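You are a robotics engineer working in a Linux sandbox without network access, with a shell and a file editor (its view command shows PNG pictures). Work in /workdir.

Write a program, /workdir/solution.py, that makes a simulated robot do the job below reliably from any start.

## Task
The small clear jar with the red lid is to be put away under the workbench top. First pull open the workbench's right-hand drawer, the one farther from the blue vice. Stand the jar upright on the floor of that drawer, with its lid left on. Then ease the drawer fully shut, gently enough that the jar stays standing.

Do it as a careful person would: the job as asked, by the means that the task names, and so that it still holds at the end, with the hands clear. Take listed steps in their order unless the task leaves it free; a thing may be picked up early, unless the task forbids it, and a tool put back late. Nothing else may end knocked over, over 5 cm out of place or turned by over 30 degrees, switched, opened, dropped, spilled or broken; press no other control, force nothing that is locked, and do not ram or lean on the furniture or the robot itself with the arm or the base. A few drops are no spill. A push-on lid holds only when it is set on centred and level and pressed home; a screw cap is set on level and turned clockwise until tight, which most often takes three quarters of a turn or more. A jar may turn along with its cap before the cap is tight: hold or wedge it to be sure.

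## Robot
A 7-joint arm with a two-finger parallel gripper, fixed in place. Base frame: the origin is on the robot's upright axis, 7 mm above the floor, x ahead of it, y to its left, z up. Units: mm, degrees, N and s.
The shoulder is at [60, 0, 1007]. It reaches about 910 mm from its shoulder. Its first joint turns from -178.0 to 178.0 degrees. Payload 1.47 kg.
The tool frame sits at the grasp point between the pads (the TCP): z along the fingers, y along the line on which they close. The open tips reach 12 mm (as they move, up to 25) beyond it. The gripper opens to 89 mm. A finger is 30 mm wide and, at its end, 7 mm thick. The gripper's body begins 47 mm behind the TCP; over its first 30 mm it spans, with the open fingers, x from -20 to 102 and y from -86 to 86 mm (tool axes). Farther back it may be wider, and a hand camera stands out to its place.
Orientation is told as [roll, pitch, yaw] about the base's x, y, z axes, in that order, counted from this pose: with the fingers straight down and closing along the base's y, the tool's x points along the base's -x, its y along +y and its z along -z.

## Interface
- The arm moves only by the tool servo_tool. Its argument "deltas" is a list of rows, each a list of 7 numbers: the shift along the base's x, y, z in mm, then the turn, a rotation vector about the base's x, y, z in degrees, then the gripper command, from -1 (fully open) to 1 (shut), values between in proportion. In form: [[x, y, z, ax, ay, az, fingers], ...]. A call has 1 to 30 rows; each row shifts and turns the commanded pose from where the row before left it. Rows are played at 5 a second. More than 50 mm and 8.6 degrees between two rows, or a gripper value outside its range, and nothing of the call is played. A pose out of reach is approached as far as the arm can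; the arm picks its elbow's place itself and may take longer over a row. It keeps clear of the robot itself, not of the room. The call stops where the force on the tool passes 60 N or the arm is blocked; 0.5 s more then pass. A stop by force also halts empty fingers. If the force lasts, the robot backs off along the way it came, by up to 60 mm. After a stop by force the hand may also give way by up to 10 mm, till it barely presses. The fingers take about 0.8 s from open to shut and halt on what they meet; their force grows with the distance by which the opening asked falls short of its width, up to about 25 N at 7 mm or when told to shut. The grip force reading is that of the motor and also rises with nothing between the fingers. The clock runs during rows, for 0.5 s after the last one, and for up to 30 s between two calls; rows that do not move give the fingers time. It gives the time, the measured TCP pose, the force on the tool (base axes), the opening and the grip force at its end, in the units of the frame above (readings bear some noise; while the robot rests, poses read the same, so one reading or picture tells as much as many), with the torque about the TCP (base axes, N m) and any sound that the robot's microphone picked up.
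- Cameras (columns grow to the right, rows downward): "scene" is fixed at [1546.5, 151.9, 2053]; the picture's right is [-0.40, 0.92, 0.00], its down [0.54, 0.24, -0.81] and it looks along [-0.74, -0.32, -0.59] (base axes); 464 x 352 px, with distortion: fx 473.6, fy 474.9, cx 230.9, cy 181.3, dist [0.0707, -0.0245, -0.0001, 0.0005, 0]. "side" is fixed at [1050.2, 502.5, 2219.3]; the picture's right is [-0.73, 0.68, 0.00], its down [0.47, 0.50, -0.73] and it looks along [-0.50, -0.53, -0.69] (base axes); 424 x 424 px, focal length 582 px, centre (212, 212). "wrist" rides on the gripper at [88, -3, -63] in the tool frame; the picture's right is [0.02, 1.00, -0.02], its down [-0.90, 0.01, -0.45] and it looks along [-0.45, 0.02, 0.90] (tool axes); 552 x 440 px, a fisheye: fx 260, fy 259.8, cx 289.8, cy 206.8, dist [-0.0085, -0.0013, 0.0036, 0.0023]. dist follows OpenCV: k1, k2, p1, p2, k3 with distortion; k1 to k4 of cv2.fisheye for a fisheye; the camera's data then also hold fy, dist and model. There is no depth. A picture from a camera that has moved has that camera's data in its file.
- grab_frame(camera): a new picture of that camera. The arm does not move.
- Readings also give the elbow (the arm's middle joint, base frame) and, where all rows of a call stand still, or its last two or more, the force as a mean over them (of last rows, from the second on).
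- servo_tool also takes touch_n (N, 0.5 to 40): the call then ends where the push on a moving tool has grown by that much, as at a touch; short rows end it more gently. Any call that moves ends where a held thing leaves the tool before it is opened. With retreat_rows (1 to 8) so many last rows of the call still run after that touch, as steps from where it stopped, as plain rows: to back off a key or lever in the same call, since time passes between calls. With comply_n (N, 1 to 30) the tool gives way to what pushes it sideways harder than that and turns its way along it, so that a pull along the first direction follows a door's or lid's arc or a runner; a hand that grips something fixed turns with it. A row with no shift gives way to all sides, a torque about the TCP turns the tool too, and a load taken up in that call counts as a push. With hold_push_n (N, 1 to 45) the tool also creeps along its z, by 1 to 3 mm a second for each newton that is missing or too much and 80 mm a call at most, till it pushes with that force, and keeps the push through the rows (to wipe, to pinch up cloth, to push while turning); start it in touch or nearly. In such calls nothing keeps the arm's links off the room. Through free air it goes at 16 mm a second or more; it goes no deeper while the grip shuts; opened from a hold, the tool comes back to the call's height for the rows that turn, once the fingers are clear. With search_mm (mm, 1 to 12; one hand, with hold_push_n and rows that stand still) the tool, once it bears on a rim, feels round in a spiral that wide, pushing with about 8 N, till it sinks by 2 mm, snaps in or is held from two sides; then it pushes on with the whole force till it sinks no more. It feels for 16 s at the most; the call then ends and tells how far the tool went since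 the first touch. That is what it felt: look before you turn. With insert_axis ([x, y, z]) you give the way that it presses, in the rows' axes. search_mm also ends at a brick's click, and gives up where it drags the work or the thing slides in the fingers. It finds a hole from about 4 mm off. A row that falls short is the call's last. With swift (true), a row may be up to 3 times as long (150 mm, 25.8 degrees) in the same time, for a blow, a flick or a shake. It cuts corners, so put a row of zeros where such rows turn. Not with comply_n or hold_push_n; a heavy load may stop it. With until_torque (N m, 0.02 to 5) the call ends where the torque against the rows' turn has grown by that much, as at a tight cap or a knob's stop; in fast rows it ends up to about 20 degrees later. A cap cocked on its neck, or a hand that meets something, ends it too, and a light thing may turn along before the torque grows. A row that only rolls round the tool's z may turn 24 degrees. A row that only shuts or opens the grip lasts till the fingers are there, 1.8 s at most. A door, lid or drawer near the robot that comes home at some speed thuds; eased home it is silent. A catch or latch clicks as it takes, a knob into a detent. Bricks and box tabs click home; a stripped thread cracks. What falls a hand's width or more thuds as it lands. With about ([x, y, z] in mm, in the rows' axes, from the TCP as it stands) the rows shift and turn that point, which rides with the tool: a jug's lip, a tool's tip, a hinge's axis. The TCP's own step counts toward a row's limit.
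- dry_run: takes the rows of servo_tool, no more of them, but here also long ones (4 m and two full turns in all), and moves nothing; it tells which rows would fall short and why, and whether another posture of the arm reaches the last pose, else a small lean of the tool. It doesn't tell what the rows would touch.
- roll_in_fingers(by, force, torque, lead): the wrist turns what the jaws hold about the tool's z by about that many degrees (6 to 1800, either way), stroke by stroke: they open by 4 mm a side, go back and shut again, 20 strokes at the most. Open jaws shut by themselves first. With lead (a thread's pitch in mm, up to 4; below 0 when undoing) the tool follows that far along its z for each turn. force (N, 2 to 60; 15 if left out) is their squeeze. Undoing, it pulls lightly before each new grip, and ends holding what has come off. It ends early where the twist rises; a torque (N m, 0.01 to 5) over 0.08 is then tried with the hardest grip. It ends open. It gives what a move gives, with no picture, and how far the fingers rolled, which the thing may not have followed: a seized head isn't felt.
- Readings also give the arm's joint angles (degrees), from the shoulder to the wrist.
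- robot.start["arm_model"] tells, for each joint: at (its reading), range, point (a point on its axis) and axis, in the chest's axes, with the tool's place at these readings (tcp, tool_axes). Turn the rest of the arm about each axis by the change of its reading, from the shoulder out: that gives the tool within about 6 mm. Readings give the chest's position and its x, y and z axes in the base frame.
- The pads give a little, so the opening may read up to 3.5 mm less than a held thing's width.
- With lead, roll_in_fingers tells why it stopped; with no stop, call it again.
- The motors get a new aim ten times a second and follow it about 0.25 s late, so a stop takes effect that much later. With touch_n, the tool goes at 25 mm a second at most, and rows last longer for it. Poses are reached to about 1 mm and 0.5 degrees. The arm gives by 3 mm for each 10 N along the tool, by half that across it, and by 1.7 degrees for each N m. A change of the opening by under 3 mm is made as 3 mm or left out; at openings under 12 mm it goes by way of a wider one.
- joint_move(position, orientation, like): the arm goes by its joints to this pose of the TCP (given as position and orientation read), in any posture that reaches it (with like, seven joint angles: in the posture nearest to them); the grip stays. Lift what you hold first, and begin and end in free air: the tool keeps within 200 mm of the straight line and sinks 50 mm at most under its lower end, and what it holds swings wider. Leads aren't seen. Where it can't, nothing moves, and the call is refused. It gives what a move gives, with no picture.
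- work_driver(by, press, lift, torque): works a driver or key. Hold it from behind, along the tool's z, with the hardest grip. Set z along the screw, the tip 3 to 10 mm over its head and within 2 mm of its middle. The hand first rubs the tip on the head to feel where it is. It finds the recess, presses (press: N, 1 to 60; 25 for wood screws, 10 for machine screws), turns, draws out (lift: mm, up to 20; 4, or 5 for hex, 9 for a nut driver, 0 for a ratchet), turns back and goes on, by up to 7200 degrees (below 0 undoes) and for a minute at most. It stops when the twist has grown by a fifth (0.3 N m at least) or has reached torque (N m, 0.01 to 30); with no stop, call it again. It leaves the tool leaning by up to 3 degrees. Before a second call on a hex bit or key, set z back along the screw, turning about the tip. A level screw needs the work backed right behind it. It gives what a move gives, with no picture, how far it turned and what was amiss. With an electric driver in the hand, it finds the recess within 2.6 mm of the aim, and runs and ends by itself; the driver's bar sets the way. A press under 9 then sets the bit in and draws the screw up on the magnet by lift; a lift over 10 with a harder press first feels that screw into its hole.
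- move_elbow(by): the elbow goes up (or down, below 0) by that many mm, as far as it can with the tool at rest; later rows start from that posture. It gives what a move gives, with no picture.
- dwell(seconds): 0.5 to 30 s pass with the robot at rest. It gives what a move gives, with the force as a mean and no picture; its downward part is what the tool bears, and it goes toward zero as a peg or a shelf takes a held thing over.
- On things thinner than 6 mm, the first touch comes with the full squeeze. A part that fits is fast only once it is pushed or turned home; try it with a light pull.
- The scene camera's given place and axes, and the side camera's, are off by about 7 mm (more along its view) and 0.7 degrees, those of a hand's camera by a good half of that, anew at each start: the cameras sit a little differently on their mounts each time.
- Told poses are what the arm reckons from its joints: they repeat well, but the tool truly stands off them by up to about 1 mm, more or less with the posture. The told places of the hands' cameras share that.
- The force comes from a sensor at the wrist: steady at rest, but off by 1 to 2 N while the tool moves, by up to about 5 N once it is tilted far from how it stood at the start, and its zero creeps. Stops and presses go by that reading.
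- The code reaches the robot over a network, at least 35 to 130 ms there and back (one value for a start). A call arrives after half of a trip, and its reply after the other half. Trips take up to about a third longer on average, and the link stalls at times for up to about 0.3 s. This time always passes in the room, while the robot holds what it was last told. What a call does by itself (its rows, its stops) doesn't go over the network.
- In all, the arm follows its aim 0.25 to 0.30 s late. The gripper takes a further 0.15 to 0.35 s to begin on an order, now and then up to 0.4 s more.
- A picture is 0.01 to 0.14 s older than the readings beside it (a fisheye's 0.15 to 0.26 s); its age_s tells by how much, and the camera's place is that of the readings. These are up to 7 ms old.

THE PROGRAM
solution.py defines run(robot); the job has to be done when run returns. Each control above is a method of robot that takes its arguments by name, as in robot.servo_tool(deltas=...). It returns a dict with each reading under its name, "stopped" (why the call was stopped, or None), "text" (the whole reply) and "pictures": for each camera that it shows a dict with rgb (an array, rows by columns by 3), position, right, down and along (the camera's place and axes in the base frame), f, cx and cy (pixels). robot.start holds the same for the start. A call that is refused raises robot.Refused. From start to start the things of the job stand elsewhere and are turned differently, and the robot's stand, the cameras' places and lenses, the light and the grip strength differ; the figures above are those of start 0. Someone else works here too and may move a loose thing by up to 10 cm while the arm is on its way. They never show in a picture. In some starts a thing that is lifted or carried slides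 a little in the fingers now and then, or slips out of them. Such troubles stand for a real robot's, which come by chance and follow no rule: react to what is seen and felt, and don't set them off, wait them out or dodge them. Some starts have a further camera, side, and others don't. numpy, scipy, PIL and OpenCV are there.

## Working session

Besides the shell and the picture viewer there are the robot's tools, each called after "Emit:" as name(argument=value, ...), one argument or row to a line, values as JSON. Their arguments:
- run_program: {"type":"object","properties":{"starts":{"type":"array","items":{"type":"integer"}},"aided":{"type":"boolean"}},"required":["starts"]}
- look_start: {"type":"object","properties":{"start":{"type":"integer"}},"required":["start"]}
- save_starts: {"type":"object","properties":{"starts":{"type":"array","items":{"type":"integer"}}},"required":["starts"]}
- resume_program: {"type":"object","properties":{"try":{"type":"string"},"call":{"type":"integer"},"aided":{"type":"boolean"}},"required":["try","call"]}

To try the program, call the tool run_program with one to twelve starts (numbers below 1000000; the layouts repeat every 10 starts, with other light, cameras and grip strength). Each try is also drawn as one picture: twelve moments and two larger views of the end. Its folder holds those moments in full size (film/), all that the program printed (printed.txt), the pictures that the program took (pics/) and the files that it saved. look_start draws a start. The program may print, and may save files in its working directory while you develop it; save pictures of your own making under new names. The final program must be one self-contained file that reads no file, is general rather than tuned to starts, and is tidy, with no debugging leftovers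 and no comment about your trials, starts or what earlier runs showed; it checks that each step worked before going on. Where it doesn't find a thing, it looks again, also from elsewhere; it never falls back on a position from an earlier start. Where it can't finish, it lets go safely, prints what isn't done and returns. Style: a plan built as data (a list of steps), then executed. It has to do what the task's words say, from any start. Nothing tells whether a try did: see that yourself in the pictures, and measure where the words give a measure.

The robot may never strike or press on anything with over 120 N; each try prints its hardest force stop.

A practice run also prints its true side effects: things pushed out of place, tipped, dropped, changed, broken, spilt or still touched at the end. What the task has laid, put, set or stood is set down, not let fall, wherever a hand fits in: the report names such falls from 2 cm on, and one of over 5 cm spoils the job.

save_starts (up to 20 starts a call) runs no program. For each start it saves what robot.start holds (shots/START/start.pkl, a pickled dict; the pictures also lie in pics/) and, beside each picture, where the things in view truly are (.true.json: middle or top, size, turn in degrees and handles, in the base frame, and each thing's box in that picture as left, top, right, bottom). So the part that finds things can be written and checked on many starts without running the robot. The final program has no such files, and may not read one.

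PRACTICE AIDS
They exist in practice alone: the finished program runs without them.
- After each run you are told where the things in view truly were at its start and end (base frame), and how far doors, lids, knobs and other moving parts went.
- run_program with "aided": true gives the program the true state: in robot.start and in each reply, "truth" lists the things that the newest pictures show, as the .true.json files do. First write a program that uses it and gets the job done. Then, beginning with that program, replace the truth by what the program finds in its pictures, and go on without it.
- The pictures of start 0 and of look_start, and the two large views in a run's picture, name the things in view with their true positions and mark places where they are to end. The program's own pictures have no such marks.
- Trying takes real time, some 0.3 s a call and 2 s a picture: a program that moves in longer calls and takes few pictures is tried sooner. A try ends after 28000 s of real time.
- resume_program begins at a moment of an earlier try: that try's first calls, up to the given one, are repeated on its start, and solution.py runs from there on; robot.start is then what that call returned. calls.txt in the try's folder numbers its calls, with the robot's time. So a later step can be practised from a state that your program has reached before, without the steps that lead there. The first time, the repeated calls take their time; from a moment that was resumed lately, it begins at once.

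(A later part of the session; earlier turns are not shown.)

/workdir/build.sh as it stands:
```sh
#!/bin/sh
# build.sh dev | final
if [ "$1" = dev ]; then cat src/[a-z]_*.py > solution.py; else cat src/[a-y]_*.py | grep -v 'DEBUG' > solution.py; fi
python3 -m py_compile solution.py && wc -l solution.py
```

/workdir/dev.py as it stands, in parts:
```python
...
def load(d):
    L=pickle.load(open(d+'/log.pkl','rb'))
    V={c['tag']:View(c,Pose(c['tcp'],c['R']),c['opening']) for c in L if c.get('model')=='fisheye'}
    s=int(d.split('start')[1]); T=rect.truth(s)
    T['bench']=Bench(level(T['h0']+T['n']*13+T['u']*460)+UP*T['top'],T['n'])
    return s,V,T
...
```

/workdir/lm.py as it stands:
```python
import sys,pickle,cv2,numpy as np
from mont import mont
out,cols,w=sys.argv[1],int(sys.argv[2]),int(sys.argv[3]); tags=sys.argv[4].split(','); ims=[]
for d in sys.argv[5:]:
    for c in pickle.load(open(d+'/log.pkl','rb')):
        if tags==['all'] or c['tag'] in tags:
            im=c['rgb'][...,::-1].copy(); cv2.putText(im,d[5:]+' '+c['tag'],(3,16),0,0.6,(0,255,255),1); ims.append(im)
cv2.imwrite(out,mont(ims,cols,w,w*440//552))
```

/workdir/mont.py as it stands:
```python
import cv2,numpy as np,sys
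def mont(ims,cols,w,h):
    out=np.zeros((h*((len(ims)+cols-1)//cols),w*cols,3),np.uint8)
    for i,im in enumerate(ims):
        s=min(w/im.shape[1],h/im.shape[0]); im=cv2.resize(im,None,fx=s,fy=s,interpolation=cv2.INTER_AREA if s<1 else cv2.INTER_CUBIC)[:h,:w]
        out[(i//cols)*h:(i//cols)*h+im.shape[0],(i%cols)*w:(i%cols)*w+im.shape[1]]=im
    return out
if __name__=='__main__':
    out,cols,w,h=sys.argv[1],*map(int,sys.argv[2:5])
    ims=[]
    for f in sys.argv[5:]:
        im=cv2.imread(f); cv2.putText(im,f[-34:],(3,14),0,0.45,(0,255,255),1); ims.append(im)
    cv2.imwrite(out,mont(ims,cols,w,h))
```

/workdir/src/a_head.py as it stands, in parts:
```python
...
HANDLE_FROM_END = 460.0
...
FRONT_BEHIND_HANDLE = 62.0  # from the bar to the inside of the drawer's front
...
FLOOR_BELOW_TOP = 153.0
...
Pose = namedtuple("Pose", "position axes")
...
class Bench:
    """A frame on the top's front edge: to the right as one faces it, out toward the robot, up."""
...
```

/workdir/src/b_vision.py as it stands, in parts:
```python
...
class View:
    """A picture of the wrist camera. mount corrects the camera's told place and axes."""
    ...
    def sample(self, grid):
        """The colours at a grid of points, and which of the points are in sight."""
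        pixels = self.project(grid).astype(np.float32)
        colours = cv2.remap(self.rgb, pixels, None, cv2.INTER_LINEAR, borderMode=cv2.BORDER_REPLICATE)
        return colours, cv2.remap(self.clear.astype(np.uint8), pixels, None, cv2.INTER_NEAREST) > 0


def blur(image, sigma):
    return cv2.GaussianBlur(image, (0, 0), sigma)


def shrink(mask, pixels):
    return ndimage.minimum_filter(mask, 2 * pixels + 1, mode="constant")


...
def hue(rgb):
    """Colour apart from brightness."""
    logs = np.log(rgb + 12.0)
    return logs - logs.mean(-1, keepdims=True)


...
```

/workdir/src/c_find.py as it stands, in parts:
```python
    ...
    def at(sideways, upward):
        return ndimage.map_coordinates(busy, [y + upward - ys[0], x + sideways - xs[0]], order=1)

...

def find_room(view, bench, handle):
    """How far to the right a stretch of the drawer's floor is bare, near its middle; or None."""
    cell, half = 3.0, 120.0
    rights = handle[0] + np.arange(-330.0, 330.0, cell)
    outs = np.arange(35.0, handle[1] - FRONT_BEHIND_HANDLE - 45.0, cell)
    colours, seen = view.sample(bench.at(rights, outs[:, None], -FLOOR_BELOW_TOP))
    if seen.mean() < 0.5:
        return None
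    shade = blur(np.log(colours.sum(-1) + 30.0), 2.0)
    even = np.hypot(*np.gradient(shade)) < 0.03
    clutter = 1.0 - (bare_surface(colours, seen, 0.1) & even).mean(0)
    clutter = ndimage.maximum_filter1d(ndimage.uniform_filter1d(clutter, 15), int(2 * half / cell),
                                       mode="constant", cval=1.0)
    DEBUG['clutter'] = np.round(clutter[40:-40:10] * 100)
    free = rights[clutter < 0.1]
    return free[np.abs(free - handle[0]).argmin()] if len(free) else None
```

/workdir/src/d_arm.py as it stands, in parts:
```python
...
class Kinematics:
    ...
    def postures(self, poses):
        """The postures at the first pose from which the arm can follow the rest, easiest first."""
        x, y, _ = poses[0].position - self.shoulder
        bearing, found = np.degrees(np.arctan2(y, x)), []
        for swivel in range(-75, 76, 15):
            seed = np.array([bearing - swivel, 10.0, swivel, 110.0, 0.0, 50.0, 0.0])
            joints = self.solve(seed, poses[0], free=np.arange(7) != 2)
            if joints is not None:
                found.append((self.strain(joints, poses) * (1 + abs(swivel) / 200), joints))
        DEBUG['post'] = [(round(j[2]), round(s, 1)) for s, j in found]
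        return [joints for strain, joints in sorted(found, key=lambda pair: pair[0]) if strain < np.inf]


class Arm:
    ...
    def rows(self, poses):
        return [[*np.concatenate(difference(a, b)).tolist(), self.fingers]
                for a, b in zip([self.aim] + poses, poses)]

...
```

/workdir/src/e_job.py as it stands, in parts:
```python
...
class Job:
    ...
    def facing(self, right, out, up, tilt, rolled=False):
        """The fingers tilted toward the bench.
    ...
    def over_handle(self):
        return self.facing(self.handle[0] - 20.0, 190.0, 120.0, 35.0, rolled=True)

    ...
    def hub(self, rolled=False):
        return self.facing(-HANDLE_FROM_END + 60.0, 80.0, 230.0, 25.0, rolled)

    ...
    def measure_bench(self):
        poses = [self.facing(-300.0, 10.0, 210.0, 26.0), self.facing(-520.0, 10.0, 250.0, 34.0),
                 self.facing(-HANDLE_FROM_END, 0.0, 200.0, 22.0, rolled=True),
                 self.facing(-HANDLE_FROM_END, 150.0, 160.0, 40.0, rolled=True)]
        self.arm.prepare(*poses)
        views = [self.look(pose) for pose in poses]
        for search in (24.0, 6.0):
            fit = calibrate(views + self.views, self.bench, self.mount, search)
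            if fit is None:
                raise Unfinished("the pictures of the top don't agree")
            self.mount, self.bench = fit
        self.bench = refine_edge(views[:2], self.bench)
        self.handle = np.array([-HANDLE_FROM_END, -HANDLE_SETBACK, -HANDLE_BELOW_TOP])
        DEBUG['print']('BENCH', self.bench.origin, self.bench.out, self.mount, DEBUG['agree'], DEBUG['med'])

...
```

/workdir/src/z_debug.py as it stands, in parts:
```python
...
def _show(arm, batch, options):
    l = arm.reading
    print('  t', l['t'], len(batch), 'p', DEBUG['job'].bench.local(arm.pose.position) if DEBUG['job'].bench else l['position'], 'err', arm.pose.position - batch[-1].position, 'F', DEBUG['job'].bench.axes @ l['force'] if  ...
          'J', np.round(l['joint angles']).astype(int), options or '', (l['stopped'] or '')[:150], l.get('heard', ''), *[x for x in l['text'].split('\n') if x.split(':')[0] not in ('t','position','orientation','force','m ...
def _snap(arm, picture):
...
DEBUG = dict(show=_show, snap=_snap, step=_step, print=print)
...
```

```bash
cd /workdir && cut -c1-230 runs/006_start20/printed.txt; python3 lm.py m1.png 6 320 all runs/006_start20
```

```text
STEP find the workbench
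  t 0.8 1 p [118.3, -346.7, 1130.3] err [0.  0.3 0.3] F [0.2, -0.3, 0.3] op 88.9 0.1 J [-80 -23   0 113   0  90 100]   
posture [-63.  -24.3 -15.  127.5 -12.   36.4   8.7] [(-45, np.float64(0.1)), (-30, np.float64(0.1)), (-15, np.float64(0.1)), (0, np.float64(0.1)), (15, np.float64(0.2)), (30, np.float64(0.6)), (45, np.float64(3.6))]
  t 3.4 1 p [143.0, -493.2, 1147.1] err [ 0.1 -0.   0.1] F [-0.2, 0.2, 0.1] op 88.9 0.1 J [-61 -24 -16 127 -13  37   9]   
  t 4.5 2 p [142.8, -493.2, 1147.2] err [-0.2  0.   0.1] F [-0.1, 0.1, 0.2] op 88.9 0.0 J [-61 -24 -16 127 -13  37  10]    mean force: [-0.23, 0.01, 0.16]
  snap 0
STEP find its right-hand end
  t 6.4 5 p [ 50.8  10.1 249.7] err [-0.8  0.1 -0.3] F [ 0.2  0.1 -0.1] op 88.9 0.0 J [-64  10 -34  96  13  45 -13]   
  t 7.4 2 p [ 50.3  10.4 249.9] err [-0.3  0.4 -0.1] F [0.5 0.  0.2] op 88.9 0.0 J [-64  10 -33  96  12  44 -13]    mean force: [-0.45, -0.02, 0.15]
  snap 1
STEP measure its top
posture [-78.7  13.5 -15.   93.3   6.8  47.8  -7.1] [(-75, np.float64(0.6)), (-60, np.float64(2.0)), (-45, np.float64(0.4)), (-30, np.float64(0.3)), (-15, np.float64(0.3)), (0, np.float64(0.3)), (15, np.float64(0.3)), (30, np.floa
  t 8.8 1 p [-299.2   10.1  209. ] err [-0.8  0.1 -1. ] F [ 0.   0.  -0.2] op 88.9 0.1 J [-78  14 -16  93   7  48  -7]   
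  t 9.7 1 p [-301.    10.   210.8] err [1.  0.1 0.8] F [ 0.2 -0.2 -0.2] op 88.9 0.1 J [-78  13 -16  94   7  47  -7]   
  t 10.7 2 p [-300.9    9.9  210.7] err [ 0.9 -0.   0.7] F [ 0.1 -0.2 -0.2] op 88.9 0.1 J [-78  13 -16  94   7  47  -7]    mean force: [-0.22, -0.2, -0.16]
  snap 2
  t 12.6 6 p [-520.7    9.8  251.5] err [ 0.7 -0.2  1.5] F [ 0.3 -0.2  0.1] op 88.9 0.0 J [-58  15 -14  88 -10  45  24]   
  t 13.6 2 p [-521.   10.  251.] err [1. 0. 1.] F [ 0.2 -0.2 -0.1] op 88.9 0.0 J [-58  15 -14  88 -10  45  24]    mean force: [-0.14, -0.22, -0.11]
  snap 3
  t 16.8 12 p [-461.7    0.1  201.2] err [1.7 0.2 1.2] F [-0.2 -0.3 -0.2] op 88.9 0.1 J [-64  28  -8  72 -24  68 -61]   
  t 17.8 2 p [-460.7   -0.1  201.1] err [ 0.7 -0.1  1.1] F [ 0.1 -0.2 -0.1] op 88.9 0.1 J [-64  28  -8  72 -24  68 -61]    mean force: [-0.04, -0.22, -0.1]
  snap 4
  t 19.3 4 p [-461.3  150.3  161. ] err [1.3 0.3 1. ] F [ 0.1 -0.2  0.7] op 88.9 0.2 J [-55  -8  -8 128 -55  45 -22]   
  t 20.3 2 p [-461.2  150.1  160.7] err [1.2 0.1 0.7] F [ 0.1 -0.2  0.1] op 88.9 0.0 J [-55  -7  -8 128 -55  45 -22]    mean force: [-0.07, -0.22, 0.17]
  snap 5
BENCH [-257.6 -656.4  853.9] [-0.  1.  0.] [5.1 4.2 1.  0.1 0.3 0.2] 817 0.47313382768359935
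STEP pull the right-hand drawer open
posture [-58.7   4.5 -15.  101.  -29.   59.4 -58.3] [(-75, np.float64(37.4)), (-60, np.float64(0.7)), (-45, np.float64(0.4)), (-30, np.float64(0.3)), (-15, np.float64(0.3)), (0, np.float64(0.3)), (15, np.float64(0.5)), (30, np.flo
  t 22.9 1 p [-400.1   80.   230.2] err [ 0.1 -0.   0.2] F [ 0.1 -0.1  0.3] op 88.9 0.0 J [-59   5 -15 101 -29  60 -58]   
  t 23.7 1 p [-400.2   80.1  230.2] err [0.1 0.1 0. ] F [-0.2 -0.   0.2] op 88.9 0.1 J [-59   5 -15 101 -29  60 -58]    mean force: [0.1, -0.11, 0.27]
  t 25.4 5 p [-479.5  190.7  120. ] err [-0.5  0.7 -0. ] F [0.1 0.  0.1] op 88.9 0.0 J [-52  -8  -7 133 -53  47 -18]   
  t 26.4 2 p [-479.2  190.3  119.9] err [-0.8  0.3 -0.1] F [ 0.2 -0.1  0.1] op 88.9 0.0 J [-52  -8  -7 133 -53  47 -18]    mean force: [-0.18, -0.11, 0.12]
  snap 6
HANDLE [-442.8  -15.  -102. ] [ 185.3 -664.1  751.9] [52.]
  t 28.5 6 p [-482.8   93.6  -79.4] err [ 0.   1.1 -0.3] F [0.2 0.4 0. ] op 88.9 0.0 J [ -49   40   -8  123 -121   65   74]   
  t 29.5 2 p [-482.5   93.2  -78.9] err [-0.3  0.7  0.2] F [0.3 0.2 0.1] op 88.9 0.1 J [ -49   40   -8  123 -121   65   74]    mean force: [-0.23, 0.33, 0.05]
  snap 7
  t 31.4 1 p [-482.5   93.2  -79. ] err [-0.3  0.7  0.1] F [0.2 0.4 0.1] op 32.3 0.1 J [ -49   40   -8  123 -121   65   74]    mean force: [-0.24, 0.32, 0.05]
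  t 32.4 2 p [-462.    38.   -91.3] err [-0.3  0.6 -0.4] F [0.3 0.3 0.1] op 32.3 0.1 J [ -53   46  -11  114 -125   60   74]   
  t 33.4 2 p [-461.9   38.   -91.1] err [-0.4  0.6 -0.2] F [0.5 0.2 0. ] op 32.3 0.0 J [ -53   46  -11  114 -125   60   74]    mean force: [-0.42, 0.09, 0.07]
  snap 8
HANDLE [-439.8  -16.5 -104.2] [ 182.4 -665.7  749.7] [52. 57. 58.]
  t 36.4 11 p [-441.2   -9.  -103.1] err [-1.   1.  -0.2] F [0.4 0.1 0.2] op 32.3 0.0 J [ -57   52  -12  104 -128   55   73] {'touch_n': 8.0}  
  t 37.6 1 p [-441.    -9.4 -100.9] err [-1.2  0.6  2. ] F [0.6 1.3 3.4] op 11.0 27.9 J [ -57   52  -12  104 -128   56   73]    mean force: [-0.57, 0.91, 2.17]
  t 40.2 10 p [-441.1   54.3  -98.1] err [-1.  -2.1  2.6] F [-1.  -4.   2.3] op 11.8 27.1 J [ -59   39  -11  115 -117   39   53]   
  t 43.3 12 p [-441.2  142.   -94.8] err [-0.9 -2.5  4.2] F [ 0.6 -4.3  6. ] op 12.5 28.0 J [-59  26 -11 127 -94  29  26]   
  t 46.3 12 p [-441.5  229.5  -93.3] err [-0.6 -4.1  5.3] F [ 2.8 -5.8  8.8] op 12.5 27.2 J [-57  16  -9 141 -85  30  18]   
  t 49.3 12 p [-441.3  320.3  -93.3] err [-0.8 -3.   5.3] F [ 4.6 -3.7 14.5] op 12.5 27.9 J [-52   6  -6 155 -86  34  26]   
  t 51.1 1 p [-441.7  320.4  -93.3] err [-0.4 -2.9  5.3] F [ 0.2 -0.1  0.1] op 31.5 0.1 J [-52   6  -6 155 -86  34  26]    mean force: [-0.08, -0.26, 0.18]
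  t 52.3 3 p [-456.2  343.8  -66.1] err [ 0.4  1.7 -0.1] F [ 0.1 -0.4 -0.5] op 31.5 0.1 J [-50  -4  -4 160 -74  35  18]   
  t 53.3 2 p [-456.1  343.9  -66.1] err [ 0.3  1.8 -0.1] F [ 0.1 -0.4 -0.4] op 31.5 0.1 J [-50  -4  -4 160 -74  35  18]    mean force: [-0.14, -0.33, -0.37]
  snap 9
HANDLE [-439.8  317.  -104.2] [ 176.9 -332.2  749.7] [56.]
STEP find room in the drawer
  t 56.5 12 p [-400.6   81.3  230.8] err [0.6 1.3 0.8] F [-0.1 -0.2  0.2] op 31.5 0.1 J [-54   4 -20 101 -29  59 -58]   
  t 58.1 1 p [-399.8   81.4  230.2] err [-0.2  1.4  0.2] F [ 0.1  0.  -0.2] op 88.9 0.0 J [-54   4 -20 102 -29  59 -58]    mean force: [-0.07, 0.0, -0.11]
posture [-65.8   0.  -15.  106.7  -4.6  48.6  10.5] [(-75, np.float64(11.3)), (-60, np.float64(0.9)), (-45, np.float64(0.3)), (-30, np.float64(0.1)), (-15, np.float64(0.1)), (0, np.float64(0.1)), (15, np.float64(0.2)), (30, np.flo
  t 60.3 1 p [-400.2   80.   229.6] err [ 0.2 -0.  -0.4] F [0.3 0.2 0.1] op 88.9 0.0 J [-56   0 -25 107  -5  48  11]   
  t 61.7 4 p [-439.7  150.5  140.6] err [-0.   0.5  0.6] F [ 0.2 -0.1 -0.2] op 88.9 0.0 J [-56 -11 -19 136 -25  26  33]   
  t 62.7 2 p [-439.7  150.3  140.4] err [-0.   0.3  0.4] F [-0.2  0.1  0.1] op 88.9 0.0 J [-56 -11 -19 135 -24  26  33]    mean force: [0.09, -0.02, -0.05]
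  snap 10
ROOM -442.75 [25. 25. 25. 25. 25. 17.  1. 13. 51. 63. 63. 63. 63. 63.]
STEP find the jar
  t 64.2 4 p [-399.9   29.2  229.6] err [-0.1 -0.8 -0.4] F [ 0.5 -0.1 -0.3] op 88.9 0.1 J [-57   3 -25 111  -8  27  13]   
  t 65.3 2 p [-399.8   29.7  230.1] err [-0.2 -0.3  0.1] F [0.2 0.2 0. ] op 88.9 0.0 J [-57   3 -25 112  -8  27  13]    mean force: [-0.25, 0.0, 0.04]
  snap 11
JAR Jar(top=array([ 285.2, -821.9,  936.5]), radius=np.float64(30.350518523817605)) 0.00968669790092631
STEP take hold of the jar
GAP 44.0 38.350518523817605 116.16074569726035
posture [-125.8    0.1   45.   106.6   -4.7   48.7   10.6] [(-75, np.float64(10.1)), (-60, np.float64(4.3)), (-45, np.float64(2.4)), (-30, np.float64(2.4)), (-15, np.float64(2.4)), (0, np.float64(2.5)), (15, np.float64(3.5)), (30,
  t 67.6 1 p [-400.3   79.6  229.9] err [ 0.3 -0.4 -0.1] F [ 0.3 -0.2 -0.2] op 88.9 0.1 J [-99   0  19 107  -5  48  10]   
  t 69.8 6 p [-522.6 -107.8  159.7] err [-0.5  0.6 -0.4] F [0.3 0.4 0. ] op 88.9 0.1 J [-88  37  17  78 -21  23  13]   
  t 70.8 2 p [-522.9 -107.7  120.8] err [-0.2  0.7  0.7] F [ 0.5  0.  -0.1] op 88.9 0.0 J [-86  39  15  81 -22  18  14]   
  t 71.8 2 p [-522.7 -107.7  120. ] err [-0.4  0.7 -0.1] F [ 0.5 -0.2 -0.2] op 88.9 0.0 J [-86  39  15  81 -22  18  14]    mean force: [-0.52, -0.09, -0.26]
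  snap 12
JAR Jar(top=array([ 284.8, -821.7,  936.3]), radius=np.float64(30.302629014381377)) 0.019767604336770883
  t 76.1 18 p [-538.2 -168.3   55.8] err [-0.1  0.5  0.6] F [ 0.3 -0.3 -0.3] op 88.9 0.0 J [-82  60  13  56 -21  22  11] {'touch_n': 6.0}  
  t 77.2 2 p [-538.  -168.1   55.5] err [-0.3  0.7  0.3] F [ 0.4 -0.1 -0.4] op 88.9 0.0 J [-82  60  13  56 -21  22  11]    mean force: [-0.39, -0.14, -0.49]
  snap 13
  t 79.4 1 p [-537.9 -168.1   55.6] err [-0.4  0.7  0.4] F [ 0.5  0.1 -0.6] op 61.2 27.5 J [-82  60  13  56 -21  22  11]    mean force: [-0.41, -0.03, -0.43]
STEP set the jar down in the drawer
GAP 44.00000000000001 38.30262901438138 116.16074569726035
  t 86.0 30 p [-442.2   78.6  -67.2] err [-0.5  1.3  0.6] F [ 0.3 -0.1 -0.6] op 61.2 28.3 J [ -77   29   -3  114 -140    9  148]   
  t 89.3 16 p [-441.9   78.7  -97.8] err [-0.8  1.4 15. ] F [-0.   0.3  0.2] op 61.2 28.0 J [ -82   33    3  114 -143   13  149] {'touch_n': 4.0} stopped in row 13: the force on the tool changed by as much as was asked; the comman
DOWN 0.01937675213378043
  t 90.3 2 p [-441.9   78.7  -97.8] err [0. 0. 0.] F [ 0.   0.  -0.1] op 61.2 27.7 J [ -82   33    3  114 -143   13  149]    mean force: [0.04, 0.03, -0.05]
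  snap 14
  t 91.8 1 p [-441.9   78.7  -97.8] err [0. 0. 0.] F [ 0.1 -0.1 -0.2] op 88.5 0.1 J [ -82   33    3  114 -143   13  149]    mean force: [-0.06, -0.12, -0.18]
  t 93.4 5 p [-442.2  127.8  -46.9] err [0.1 0.7 0.3] F [ 0.3  0.  -0.1] op 88.5 0.1 J [ -80   19    1  126 -138   11  146]   
STEP see that the jar stands there
  t 95.2 5 p [-439.8  150.7  139.4] err [ 0.1  0.7 -0.6] F [-0.3 -0.4  0. ] op 88.5 0.1 J [-63 -10 -12 136 -22  25  31]   
  t 96.2 2 p [-439.9  150.4  139.7] err [ 0.2  0.4 -0.3] F [ 0.2  0.  -0.2] op 88.5 0.0 J [-64 -10 -12 136 -22  25  31]    mean force: [-0.22, -0.02, -0.17]
  snap 15
JAR Jar(top=array([ 183.3, -577.2,  782.8]), radius=np.float64(30.093939483415724)) 0.007196885995835514
STEP ease the drawer shut
  t 97.8 4 p [-400.8   80.   229.9] err [ 0.8 -0.  -0.1] F [ 0.3 -0.2  0.3] op 88.5 0.0 J [-62   0 -19 107  -4  48  10]   
posture [-58.7   4.5 -15.  101.  -29.   59.4 -58.3] [(-75, inf), (-60, np.float64(19.2)), (-45, np.float64(0.5)), (-30, np.float64(0.3)), (-15, np.float64(0.3)), (0, np.float64(0.4)), (15, np.float64(0.7)), (30, np.float64(2.0)), 
  t 100.1 1 p [-400.1   79.5  229.9] err [ 0.1 -0.5 -0.1] F [0.1 0.  0.1] op 88.5 0.2 J [-58   5 -16 101 -29  60 -58]   
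  t 101.0 1 p [-400.    79.5  229.9] err [-0.1  0.   0. ] F [0. 0. 0.] op 88.5 0.1 J [-58   5 -16 101 -29  60 -58]    mean force: [-0.09, -0.03, 0.07]
  t 102.5 5 p [-460.2  190.5  120.3] err [0.4 0.5 0.3] F [ 0.3 -0.3  0.1] op 88.5 0.0 J [-53 -10  -9 135 -53  45 -20]   
  t 103.6 2 p [-460.2  190.5  120.1] err [0.4 0.5 0.1] F [ 0.3 -0.2  0.2] op 88.5 0.2 J [-52 -10  -9 135 -53  46 -21]    mean force: [-0.2, -0.25, 0.11]
  snap 16
HANDLE [-448.   318.  -104.2] [ 185.1 -331.1  749.7] [31.]
  t 105.6 6 p [-487.9  374.6   -9.1] err [-0.1  1.6 -0.1] F [-0.1 -0.1  0.1] op 88.5 0.1 J [-43 -17   2 161 -53  45   5]   
  t 106.6 2 p [-487.6  373.9   -8.8] err [-0.4  0.9  0.2] F [ 0.  -0.2  0.2] op 88.5 0.1 J [-43 -17   2 161 -53  45   5]    mean force: [-0.01, -0.3, 0.1]
  snap 17
  t 108.3 1 p [-487.6  373.9   -8.8] err [-0.4  0.9  0.2] F [ 0.  -0.3  0.2] op 31.5 0.1 J [-43 -17   2 161 -53  45   5]    mean force: [-0.01, -0.29, 0.09]
  t 109.4 2 p [-466.9  345.8  -58. ] err [-0.6  1.  -0.1] F [-0.1 -0.2  0.2] op 31.5 0.1 J [-49  -5  -2 159 -70  37  16]   
  t 110.4 2 p [-467.2  346.1  -57.8] err [-0.3  1.3  0.1] F [-0.2 -0.2  0.2] op 31.5 0.0 J [-49  -5  -2 159 -70  36  16]    mean force: [0.17, -0.25, 0.2]
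  snap 18
HANDLE [-439.   314.2 -102. ] [ 176.2 -335.   751.9] [24. 55. 57.]
  t 113.4 11 p [-441.7  317.9  -95.8] err [0.3 0.4 0.5] F [ 0.4 -0.4 -0.1] op 31.5 0.1 J [-53   6  -6 155 -86  31  26] {'touch_n': 8.0}  
  t 114.8 1 p [-441.8  318.3  -96.3] err [0.4 0.8 0. ] F [ 0.4 -0.2 -0.1] op 12.5 27.8 J [-53   6  -6 155 -86  31  26]    mean force: [-0.31, -0.07, -0.08]
  t 121.4 30 p [-441.6  158.1  -96.7] err [ 0.1  2.7 -0.1] F [2.3 4.2 2.4] op 12.5 27.9 J [-61  24 -10 130 -90  25  19]   
  t 126.4 22 p [-441.6    5.3 -101.6] err [ 0.2  2.9 -1.2] F [1.4 4.6 1.4] op 11.0 27.3 J [ -56   49  -13  108 -128   54   72]   
  t 129.5 20 p [-441.5  -12.6 -101.4] err [-0.3 25.  -1. ] F [ 0.3  1.  -0.4] op 11.0 27.6 J [ -58   51  -12  104 -128   53   71] {'touch_n': 15.0} stopped in row 13: the force on the tool changed by as much as was asked; the comm
  t 130.9 1 p [-441.1  -12.9 -100.7] err [-0.4 -0.3  0.7] F [ 0.3  0.2 -0.1] op 31.5 0.0 J [ -58   51  -12  104 -128   53   71]    mean force: [-0.23, 0.24, -0.72]
  t 132.1 3 p [-454.6   23.5  -91. ] err [-0.3 -0.5  1.4] F [ 0.4  0.2 -0.1] op 31.5 0.1 J [ -55   46  -11  111 -126   56   72]   
  t 133.2 2 p [-454.8   23.4  -91.4] err [-0.1 -0.6  1. ] F [0.1 0.3 0. ] op 31.5 0.0 J [ -55   46  -11  111 -126   56   72]    mean force: [-0.23, 0.28, -0.07]
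  snap 19
HANDLE [-439.  -13. -102.] [ 181.6 -662.2  751.9] [64.]
STEP take the hand away
  t 134.7 1 p [-454.8   23.4  -91.4] err [-0.1 -0.6  1. ] F [0.2 0.2 0. ] op 56.6 0.1 J [ -55   46  -11  111 -126   56   72]    mean force: [-0.25, 0.3, -0.06]
  t 136.1 4 p [-470.9   69.9  -80.1] err [-0.9  0.2  1. ] F [0.6 0.2 0. ] op 56.6 0.0 J [ -50   41  -10  120 -123   60   73]   
  t 138.3 8 p [-471.3   70.1  199.8] err [-0.5  0.4 -0.2] F [ 0.2 -0.1 -0.2] op 56.6 0.0 J [ -48    2  -15  125 -108   47   34]   
Done: the jar stands in the right-hand drawer, and the drawer is shut.
                                                                                                                                                                                                                                      
```

View /workdir/m1.png

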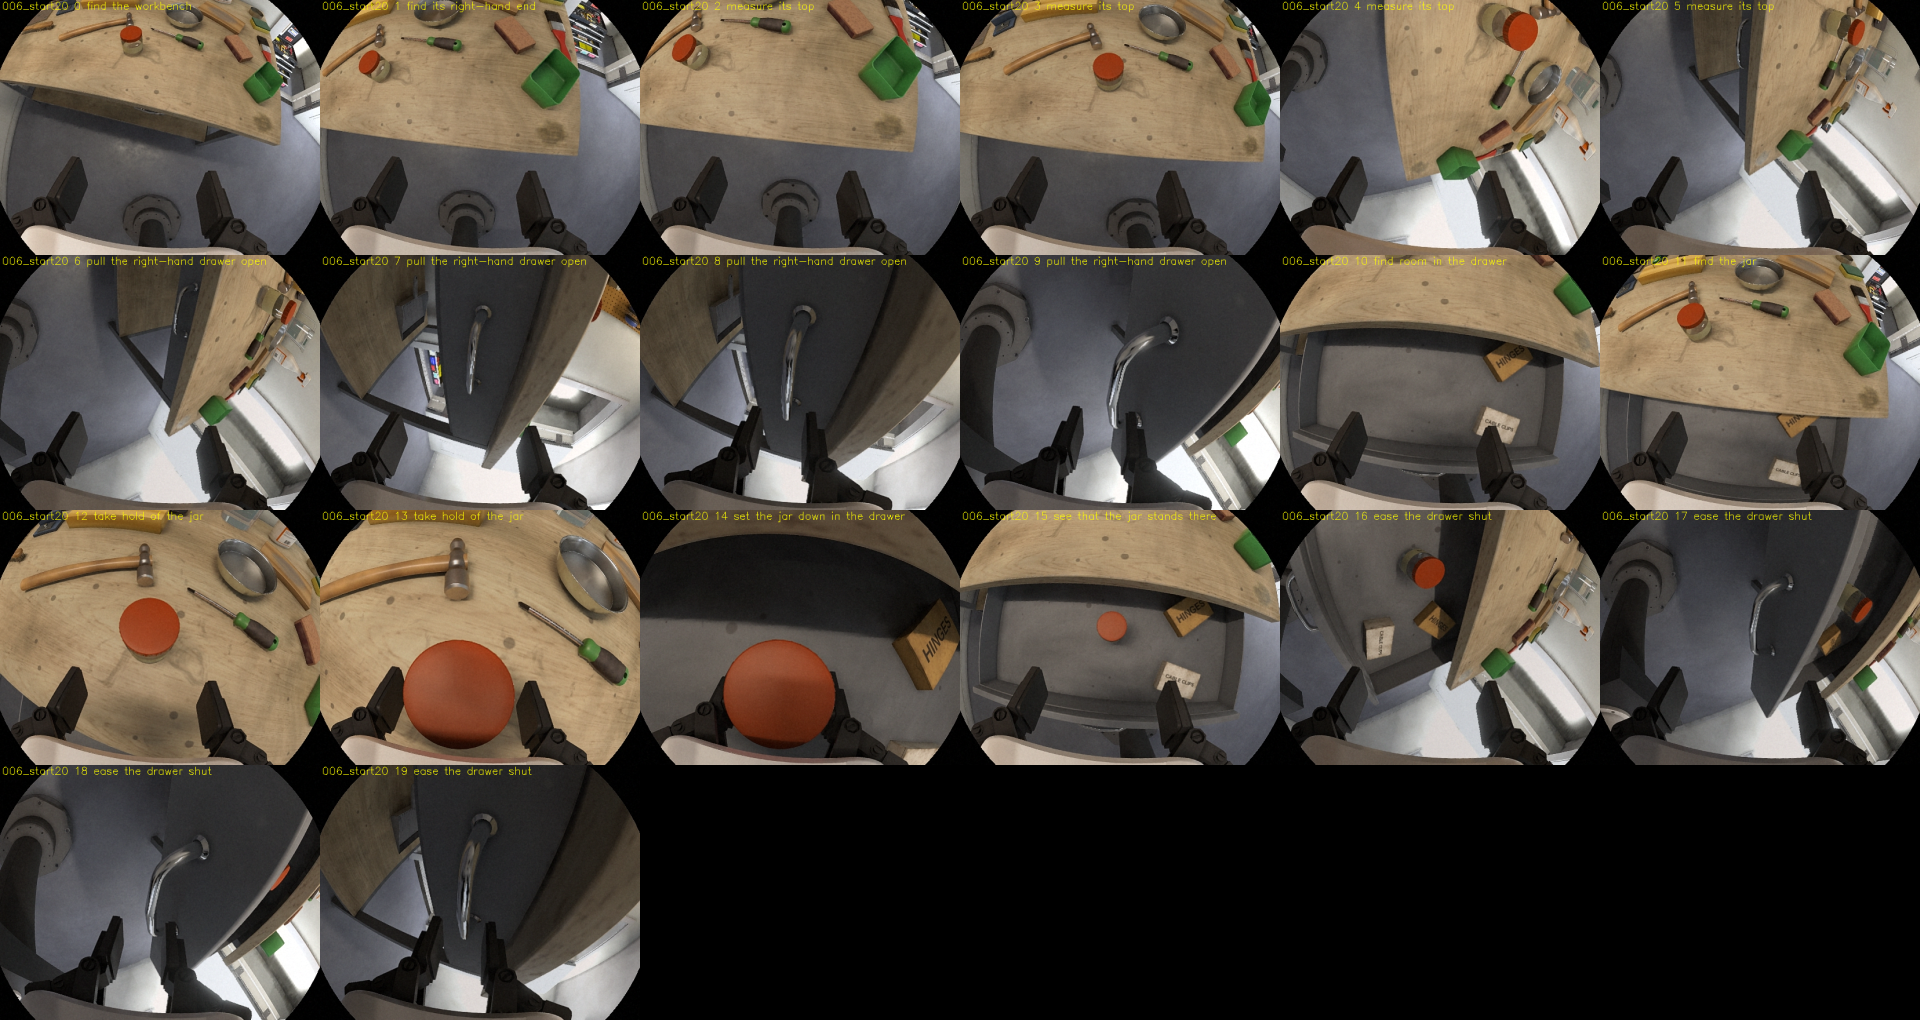

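View /workdir/runs/006_start20/film.png

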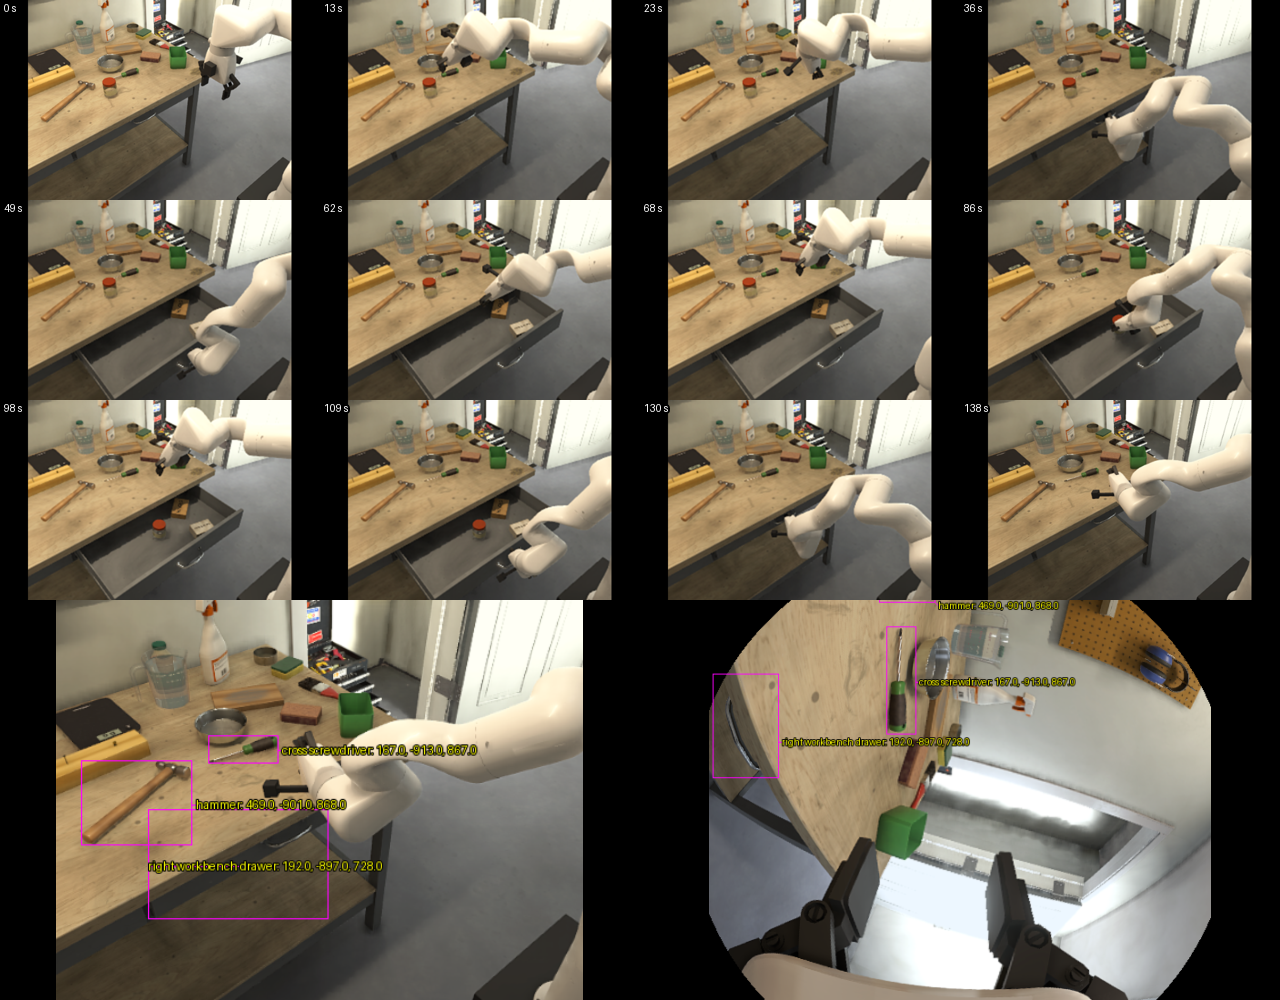

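```bash
cd /workdir && python3 - <<'E'
p='src/c_find.py'; s=open(p).read()
i=s.index('def find_room')
s=s[:i]+'''def find_room(view, bench, handle):
    """How far to the right a stretch of the drawer's floor is bare, near its middle; or None."""
    cell, half = 3.0, 120.0
    rights = handle[0] + np.arange(-300.0, 300.0, cell)
    outs = np.arange(30.0, handle[1] - FRONT_BEHIND_HANDLE - 45.0, cell)
    colours, seen = view.sample(bench.at(rights, outs[:, None], -FLOOR_BELOW_TOP))
    seen = shrink(seen, 5)[5:-5]
    if seen.mean() < 0.7:
        return None
    colours = blur(colours, 2.0)[5:-5]
    # Each row is compared with itself, because the shadows of the top and the front run along rows.
    tint = np.linalg.norm(hue(colours) - np.median(hue(colours), 1, keepdims=True), axis=-1)
    edges = np.abs(np.gradient(np.log(colours.sum(-1) + 30.0), axis=1))
    clutter = (seen & ((tint > 0.12) | (edges > 0.04))).mean(0)
    clutter = ndimage.maximum_filter1d(ndimage.uniform_filter1d(clutter, 9), int(2 * half / cell),
                                       mode="constant", cval=1.0)
    DEBUG['clutter'] = np.round(clutter[40:-40:10] * 100)
    free = rights[clutter < 0.12]
    return free[np.abs(free - handle[0]).argmin()] if len(free) else None
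'''
open(p,'w').write(s)
p='src/e_job.py'; s=open(p).read()
s=s.replace("self.facing(self.handle[0] - 20.0, 190.0, 120.0, 35.0, rolled=True)","self.facing(self.handle[0] - 90.0, max(190.0, self.handle[1]), 120.0, 35.0, rolled=True)")
s=s.replace("""self.facing(-HANDLE_FROM_END, 0.0, 200.0, 22.0, rolled=True),
                 self.facing(-HANDLE_FROM_END, 150.0, 160.0, 40.0, rolled=True)]""","""self.facing(-520.0, 10.0, 200.0, 24.0, rolled=True),
                 self.facing(-560.0, 130.0, 180.0, 40.0, rolled=True)]""")
s=s.replace("self.facing(-HANDLE_FROM_END + 60.0, 80.0, 230.0, 25.0, rolled)","self.facing(-HANDLE_FROM_END, 30.0, 230.0, 25.0, rolled)")
open(p,'w').write(s)
p='src/d_arm.py'; s=open(p).read()
s=s.replace("[(round(j[2]), round(s, 1)) for s, j in found]","[(round(j[2]), round(float(s), 1)) for s, j in found]")
open(p,'w').write(s)
p='src/z_debug.py'; s=open(p).read()
s=s.replace("(l['stopped'] or '')[:150], l.get('heard', '')","'HEARD '+l['heard'] if l.get('heard') else '', (l['stopped'] or '')[:150]").replace("('joints allow','stopped','force')","('joints allow','stopped','force','mean force')")
open(p,'w').write(s)
E
cat >> dev.py <<'E'

def load2(d):
    L=pickle.load(open(d+'/log.pkl','rb')); out=[]
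    for c in L:
        v=View(c,Pose(c['tcp'],c['R']),c['opening'],L[-1]['mount']); v.tag=c['tag']; v.bench=c['bench'] and Bench(*c['bench']); v.handle=c['handle']; out.append(v)
    return out
E
cat > t6.py <<'E'
from dev import *
for d in sys.argv[1:]:
    for v in load2(d):
        if 'room' in v.tag: r=find_room(v,v.bench,v.handle); print(d,r and round(r-v.handle[0]),DEBUG['clutter'])
E
python3 t4.py | cut -c1-70; python3 t6.py runs/006*; python3 sim.py | cut -c1-200; sh build.sh dev
```

```text
1 0.0 [ 0.  0.  0.  0.  0.  0.  0.  1. 20. 25. 25. 25.] 0.0 [8.  2.2 0
2 0.0 [ 0.  0.  0.  0.  0.  0.  0.  6. 48. 51. 51. 51.] None [2.  3.8 
3 0.0 [ 0.  0.  0.  0.  0.  0.  0.  0.  0.  1. 28. 44.] None [ 6.5 -0.
4 0.0 [ 0.  0.  0.  0.  0.  0.  0.  0. 21. 53. 53. 53.] None [2.8 1.5 
5 0.0 [ 0.  0.  0.  0.  0.  0.  0.  0. 16. 48. 48. 48.] None [2.  3.8 
8 0.0 [ 0.  0.  0.  0.  0.  0.  0.  0. 26. 53. 53. 53.] None [2.  3.8 
9 0.0 [ 0.  0.  0.  0.  0.  0.  8. 38. 38. 38. 38. 38.] None [2.8 2.2 
10 0.0 [ 0.  0.  0.  0.  0.  0.  0. 58. 59. 59. 59. 59.] None [ 9.5 -6
13 0.0 [ 0.  0.  0.  0.  0.  0.  0.  0.  0.  0. 20. 37.] None [2. 0. 0
18 0.0 [ 0.  0.  0.  0.  0.  0.  0.  0.  3. 47. 47. 47.] None [2.8 6.8
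runs/006_start20 0 [ 0.  0.  0.  0.  0.  0.  0. 10. 18. 18. 18. 18.]
runs/006_start22 0 [ 0.  0.  0.  0.  0.  0.  0.  6. 33. 35. 35. 35.]
runs/006_start26 0 [ 0.  0.  0.  0.  0.  0.  0.  0.  0.  0.  8. 19.]
runs/006_start28 0 [ 0.  0.  0.  0.  0.  0.  0.  0. 17. 57. 57. 57.]
0 320.0
   open -45:0.8 -30:0.3 -15:0.3 0:0.3 15:0.4 30:0.7 45:2 60:11.3 75:16.9 | [ -57.   -6.  -17.   85. -125.   25.  -59.] [-43.  53.  -7. 158. -25.  63.  74.] s0.114 e1142 0.3
   jar -75:47.3 -60:56.7 -45:9.8 -30:3.4 -15:4.4 0:25.5 15:3.8 30:3.9 45:2 60:2.7 75:17.5 | [-116.  -10.    4.   53. -136.    6.   22.] [-81.  64.  45. 140. -17.  54. 139.] s0.058 e1096 0.2
   shut -45:1.2 -30:0.4 -15:0.3 0:0.3 15:0.6 30:2.7 | [ -58.  -19.  -16.   85. -125.   26.  -59.] [-40.  53.   2. 159. -25.  63.  74.] s0.115 e1143 0.2
1 297.11198110069677
   open -60:3.2 -45:0.8 -30:0.6 -15:0.6 0:0.6 15:1 30:2.5 45:1.17e+04 75:9.99e+04 | [ -26.  -14.  -15.   95. -134.   24.  -61.] [-13.  47.  -5. 164. -27.  68.  77.] s0.096 e1167 0.2
   jar -75:11.3 -60:116 -45:14.7 -30:22.6 -15:2.4 0:0.7 15:1.4 30:2.6 45:6.3 60:102 | [-55. -17. -15.  64. -26.  -6.  -1.] [-31.  48.   0. 144.   3.  50.  35.] s0.069 e1163 0.2
   shut -60:3 -45:0.7 -30:0.7 -15:0.7 0:0.9 15:2.3 | [ -16.  -28.  -30.   95. -131.   21.  -63.] [  4.  49.  -8. 165. -24.  62.  81.] s0.097 e1161 0.2
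2 303.2931537308225
   open -60:15 -45:21.9 -30:2.5 -15:2.3 0:2.7 15:5.4 30:4.6 75:5.9 | [  51.  -22.  -15.   96. -146.   19.  -69.] [ 67.  44.  -1. 170. -25.  69.  78.] s0.070 e1182 0.2
   jar -75:109 -60:132 -45:67.1 -30:15.4 -15:2 0:0.8 15:2.2 30:14.2 45:56.4 60:130 75:129 | [ 38. -18.  -1.  94.  -2.  -7.  -1.] [ 40.  30.   1. 145.   1.  51.   3.] s0.067 e1236 0.2
   shut -60:6.7 -45:4.1 -30:4.2 -15:5.6 0:11.5 60:1.96e+04 75:81.9 | [  67.  -43.  -46.   97. -143.   11.  -73.] [ 95.  47. -17. 171. -19.  65.  86.] s0.068 e1172 0.2
3 313.1677488559982
   open -60:3.3 -45:1 -30:0.5 -15:0.5 0:0.5 15:0.8 30:1.6 45:6 | [ -61.  -11.  -15.   90. -131.   24.  -61.] [-48.  50.  -7. 163. -26.  65.  76.] s0.101 e1157 0.2
   jar -75:93.9 -60:8.7 -45:18 -30:21.6 -15:14.1 0:1.7 15:8.7 30:9.4 45:4 60:17.3 75:158 | [-85. -14. -30.  58. -33. -13.   1.] [-54.  54.   1. 142.  -1.  51.  44.] s0.055 e1139 0.2
   shut -45:0.6 -30:0.5 -15:0.5 0:0.7 15:1.5 | [ -51.  -25.  -30.   90. -128.   20.  -64.] [-31.  52.  -9. 163. -21.  63.  80.] s0.100 e1148 0.2
4 320.0
   open -75:2.4 -60:12.7 -45:1.3 -30:0.5 -15:0.4 0:0.5 15:0.8 30:1.6 45:5.9 75:136 | [ -66.  -11.  -16.   84. -119.   22.  -64.] [-52.  36.  -8. 162. -24.  62.  52.] s0.101 e1216 0.2
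   jar -75:2.1 -60:12 -45:98.8 -30:9.1 -15:0.7 0:0.4 15:0.7 30:1.3 45:4.8 60:44.6 | [-85. -11. -11.  73. -20.  -3.   1.] [-74.  43.   3. 139.  -2.  53.  28.] s0.089 e1186 0.2
   shut -45:1.1 -30:0.5 -15:0.5 0:0.7 15:1.6 | [ -55.  -26.  -31.   84. -129.   18.  -67.] [-35.  53. -11. 163. -18.  63.  79.] s0.100 e1146 0.2
5 319.7379036354405
   open -75:2.1 -60:12 -45:0.7 -30:0.4 -15:0.4 0:0.4 15:0.6 30:1.3 45:5.1 75:35.4 | [ -56.  -10.  -15.   87. -114.   24.  -61.] [-43.  34.  -8. 162. -25.  62.  47.] s0.105 e1221 0.2
   jar -75:2.9 -60:20.1 -45:20 -30:49.2 -15:1 0:0.5 15:0.8 30:1.3 45:4.1 60:25.2 75:85.5 | [-77. -12. -15.  64. -27.  -4.   1.] [-63.  48.   3. 140.  -3.  52.  37.] s0.082 e1162 0.2
   shut -45:0.7 -30:0.5 -15:0.5 0:0.6 15:1.2 | [ -45.  -24.  -30.   87. -126.   20.  -64.] [-25.  54. -10. 162. -20.  64.  79.] s0.104 e1143 0.2
6 260.0
   open -75:7.5 -60:0.9 -45:0.7 -30:0.7 -15:0.8 0:1 15:2.4 30:27.6 | [  -9.  -19.  -30.  106. -127.   27.  -53.] [  8.  43. -10. 165. -32.  68.  81.] s0.099 e1186 0.2
   jar -60:19.3 -45:30.5 -30:55.1 -15:2.1 0:6.4 15:5.3 30:5.5 45:21 | [-38. -34. -42.  98. -49.  -8. -11.] [  1.  28. -15. 150.  17.  50.  53.] s0.053 e1241 0.2
   shut -75:4.8 -60:0.9 -45:0.8 -30:0.8 -15:0.8 0:1.1 15:2.8 | [  -7.  -27.  -30.  106. -127.   27.  -53.] [ 10.  44.  -6. 166. -32.  67.  82.] s0.099 e1185 0.2
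7 263.4578673071039
   open -75:15 -60:0.6 -45:0.3 -30:0.2 -15:0.2 0:0.3 15:0.4 30:1.4 45:18.6 60:9.9 75:72.6 | [  -6.  -11.  -15.   96. -117.   30.  -54.] [  8.  32.   0. 158. -29.  65.  58.] s0.117 e1229 0.3
   jar -75:7.9 -60:56.5 -45:13.5 -30:19.6 -15:1 0:0.6 15:1.3 30:1.2 45:3.8 60:28.7 | [-43. -22. -21.  66. -41.  -3.  -3.] [ -7.  47.   0. 145.   6.  52.  56.] s0.073 e1169 0.2
   shut -60:1.8 -45:0.3 -30:0.3 -15:0.2 0:0.3 15:0.5 30:2.2 | [  -4.  -19.  -15.   96. -125.   30.  -54.] [ 11.  45.   3. 159. -29.  66.  75.] s0.117 e1178 0.2
8 260.0
   open -75:2 -60:0.7 -45:0.4 -30:0.2 -15:0.2 0:0.2 15:0.2 30:0.2 45:0.3 60:0.4 75:0.5 | [ 43.  16.  -5.  76. -73.  51. -33.] [ 61.  37.  11. 127. -32.  85.  35.] s0.116 e1210 0.2
   jar -75:6 -60:9.8 -45:39.8 -30:1.4 -15:0.3 0:0.2 15:0.3 30:0.3 45:0.4 60:0.9 75:89.5 | [ 14.  -8. -17.  70. -43.  16.  -0.] [ 59.  44.   0. 130.   0.  60.  85.] s0.101 e1182 0.2
   shut -60:403 -45:3.8 -30:0.6 -15:0.3 0:0.2 15:0.2 30:0.2 45:0.3 60:0.4 75:0.5 | [ 32.  13.  -5.  76. -95.  54. -30.] [ 59.  53.  25. 127. -37.  87.  58.] s0.113 e1140 0.2
9 320.0
   open -45:3.9 -30:0.4 -15:0.3 0:0.3 15:0.4 30:0.6 45:1.3 60:5.2 75:48.8 | [ -74.   -4.   -6.   77. -129.   29.  -58.] [-59.  53.   5. 156. -29.  67.  70.] s0.116 e1140 0.3
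   jar -75:31.8 -60:50.2 -45:3.1 -30:2.8 -15:27.1 0:2.7 15:15.5 30:4.8 45:1.7 60:3.6 75:510 | [-117.   -7.   10.   55. -121.    6.   19.] [-95.  61.  45. 135. -12.  57. 122.] s0.062 e1110 0.2
   shut -30:0.4 -15:0.3 0:0.3 15:0.5 30:1.5 75:158 | [ -62.  -17.  -19.   77. -124.   25.  -62.] [-43.  55.  -0. 156. -23.  65.  74.] s0.115 e1133 0.2
869 solution.py
```

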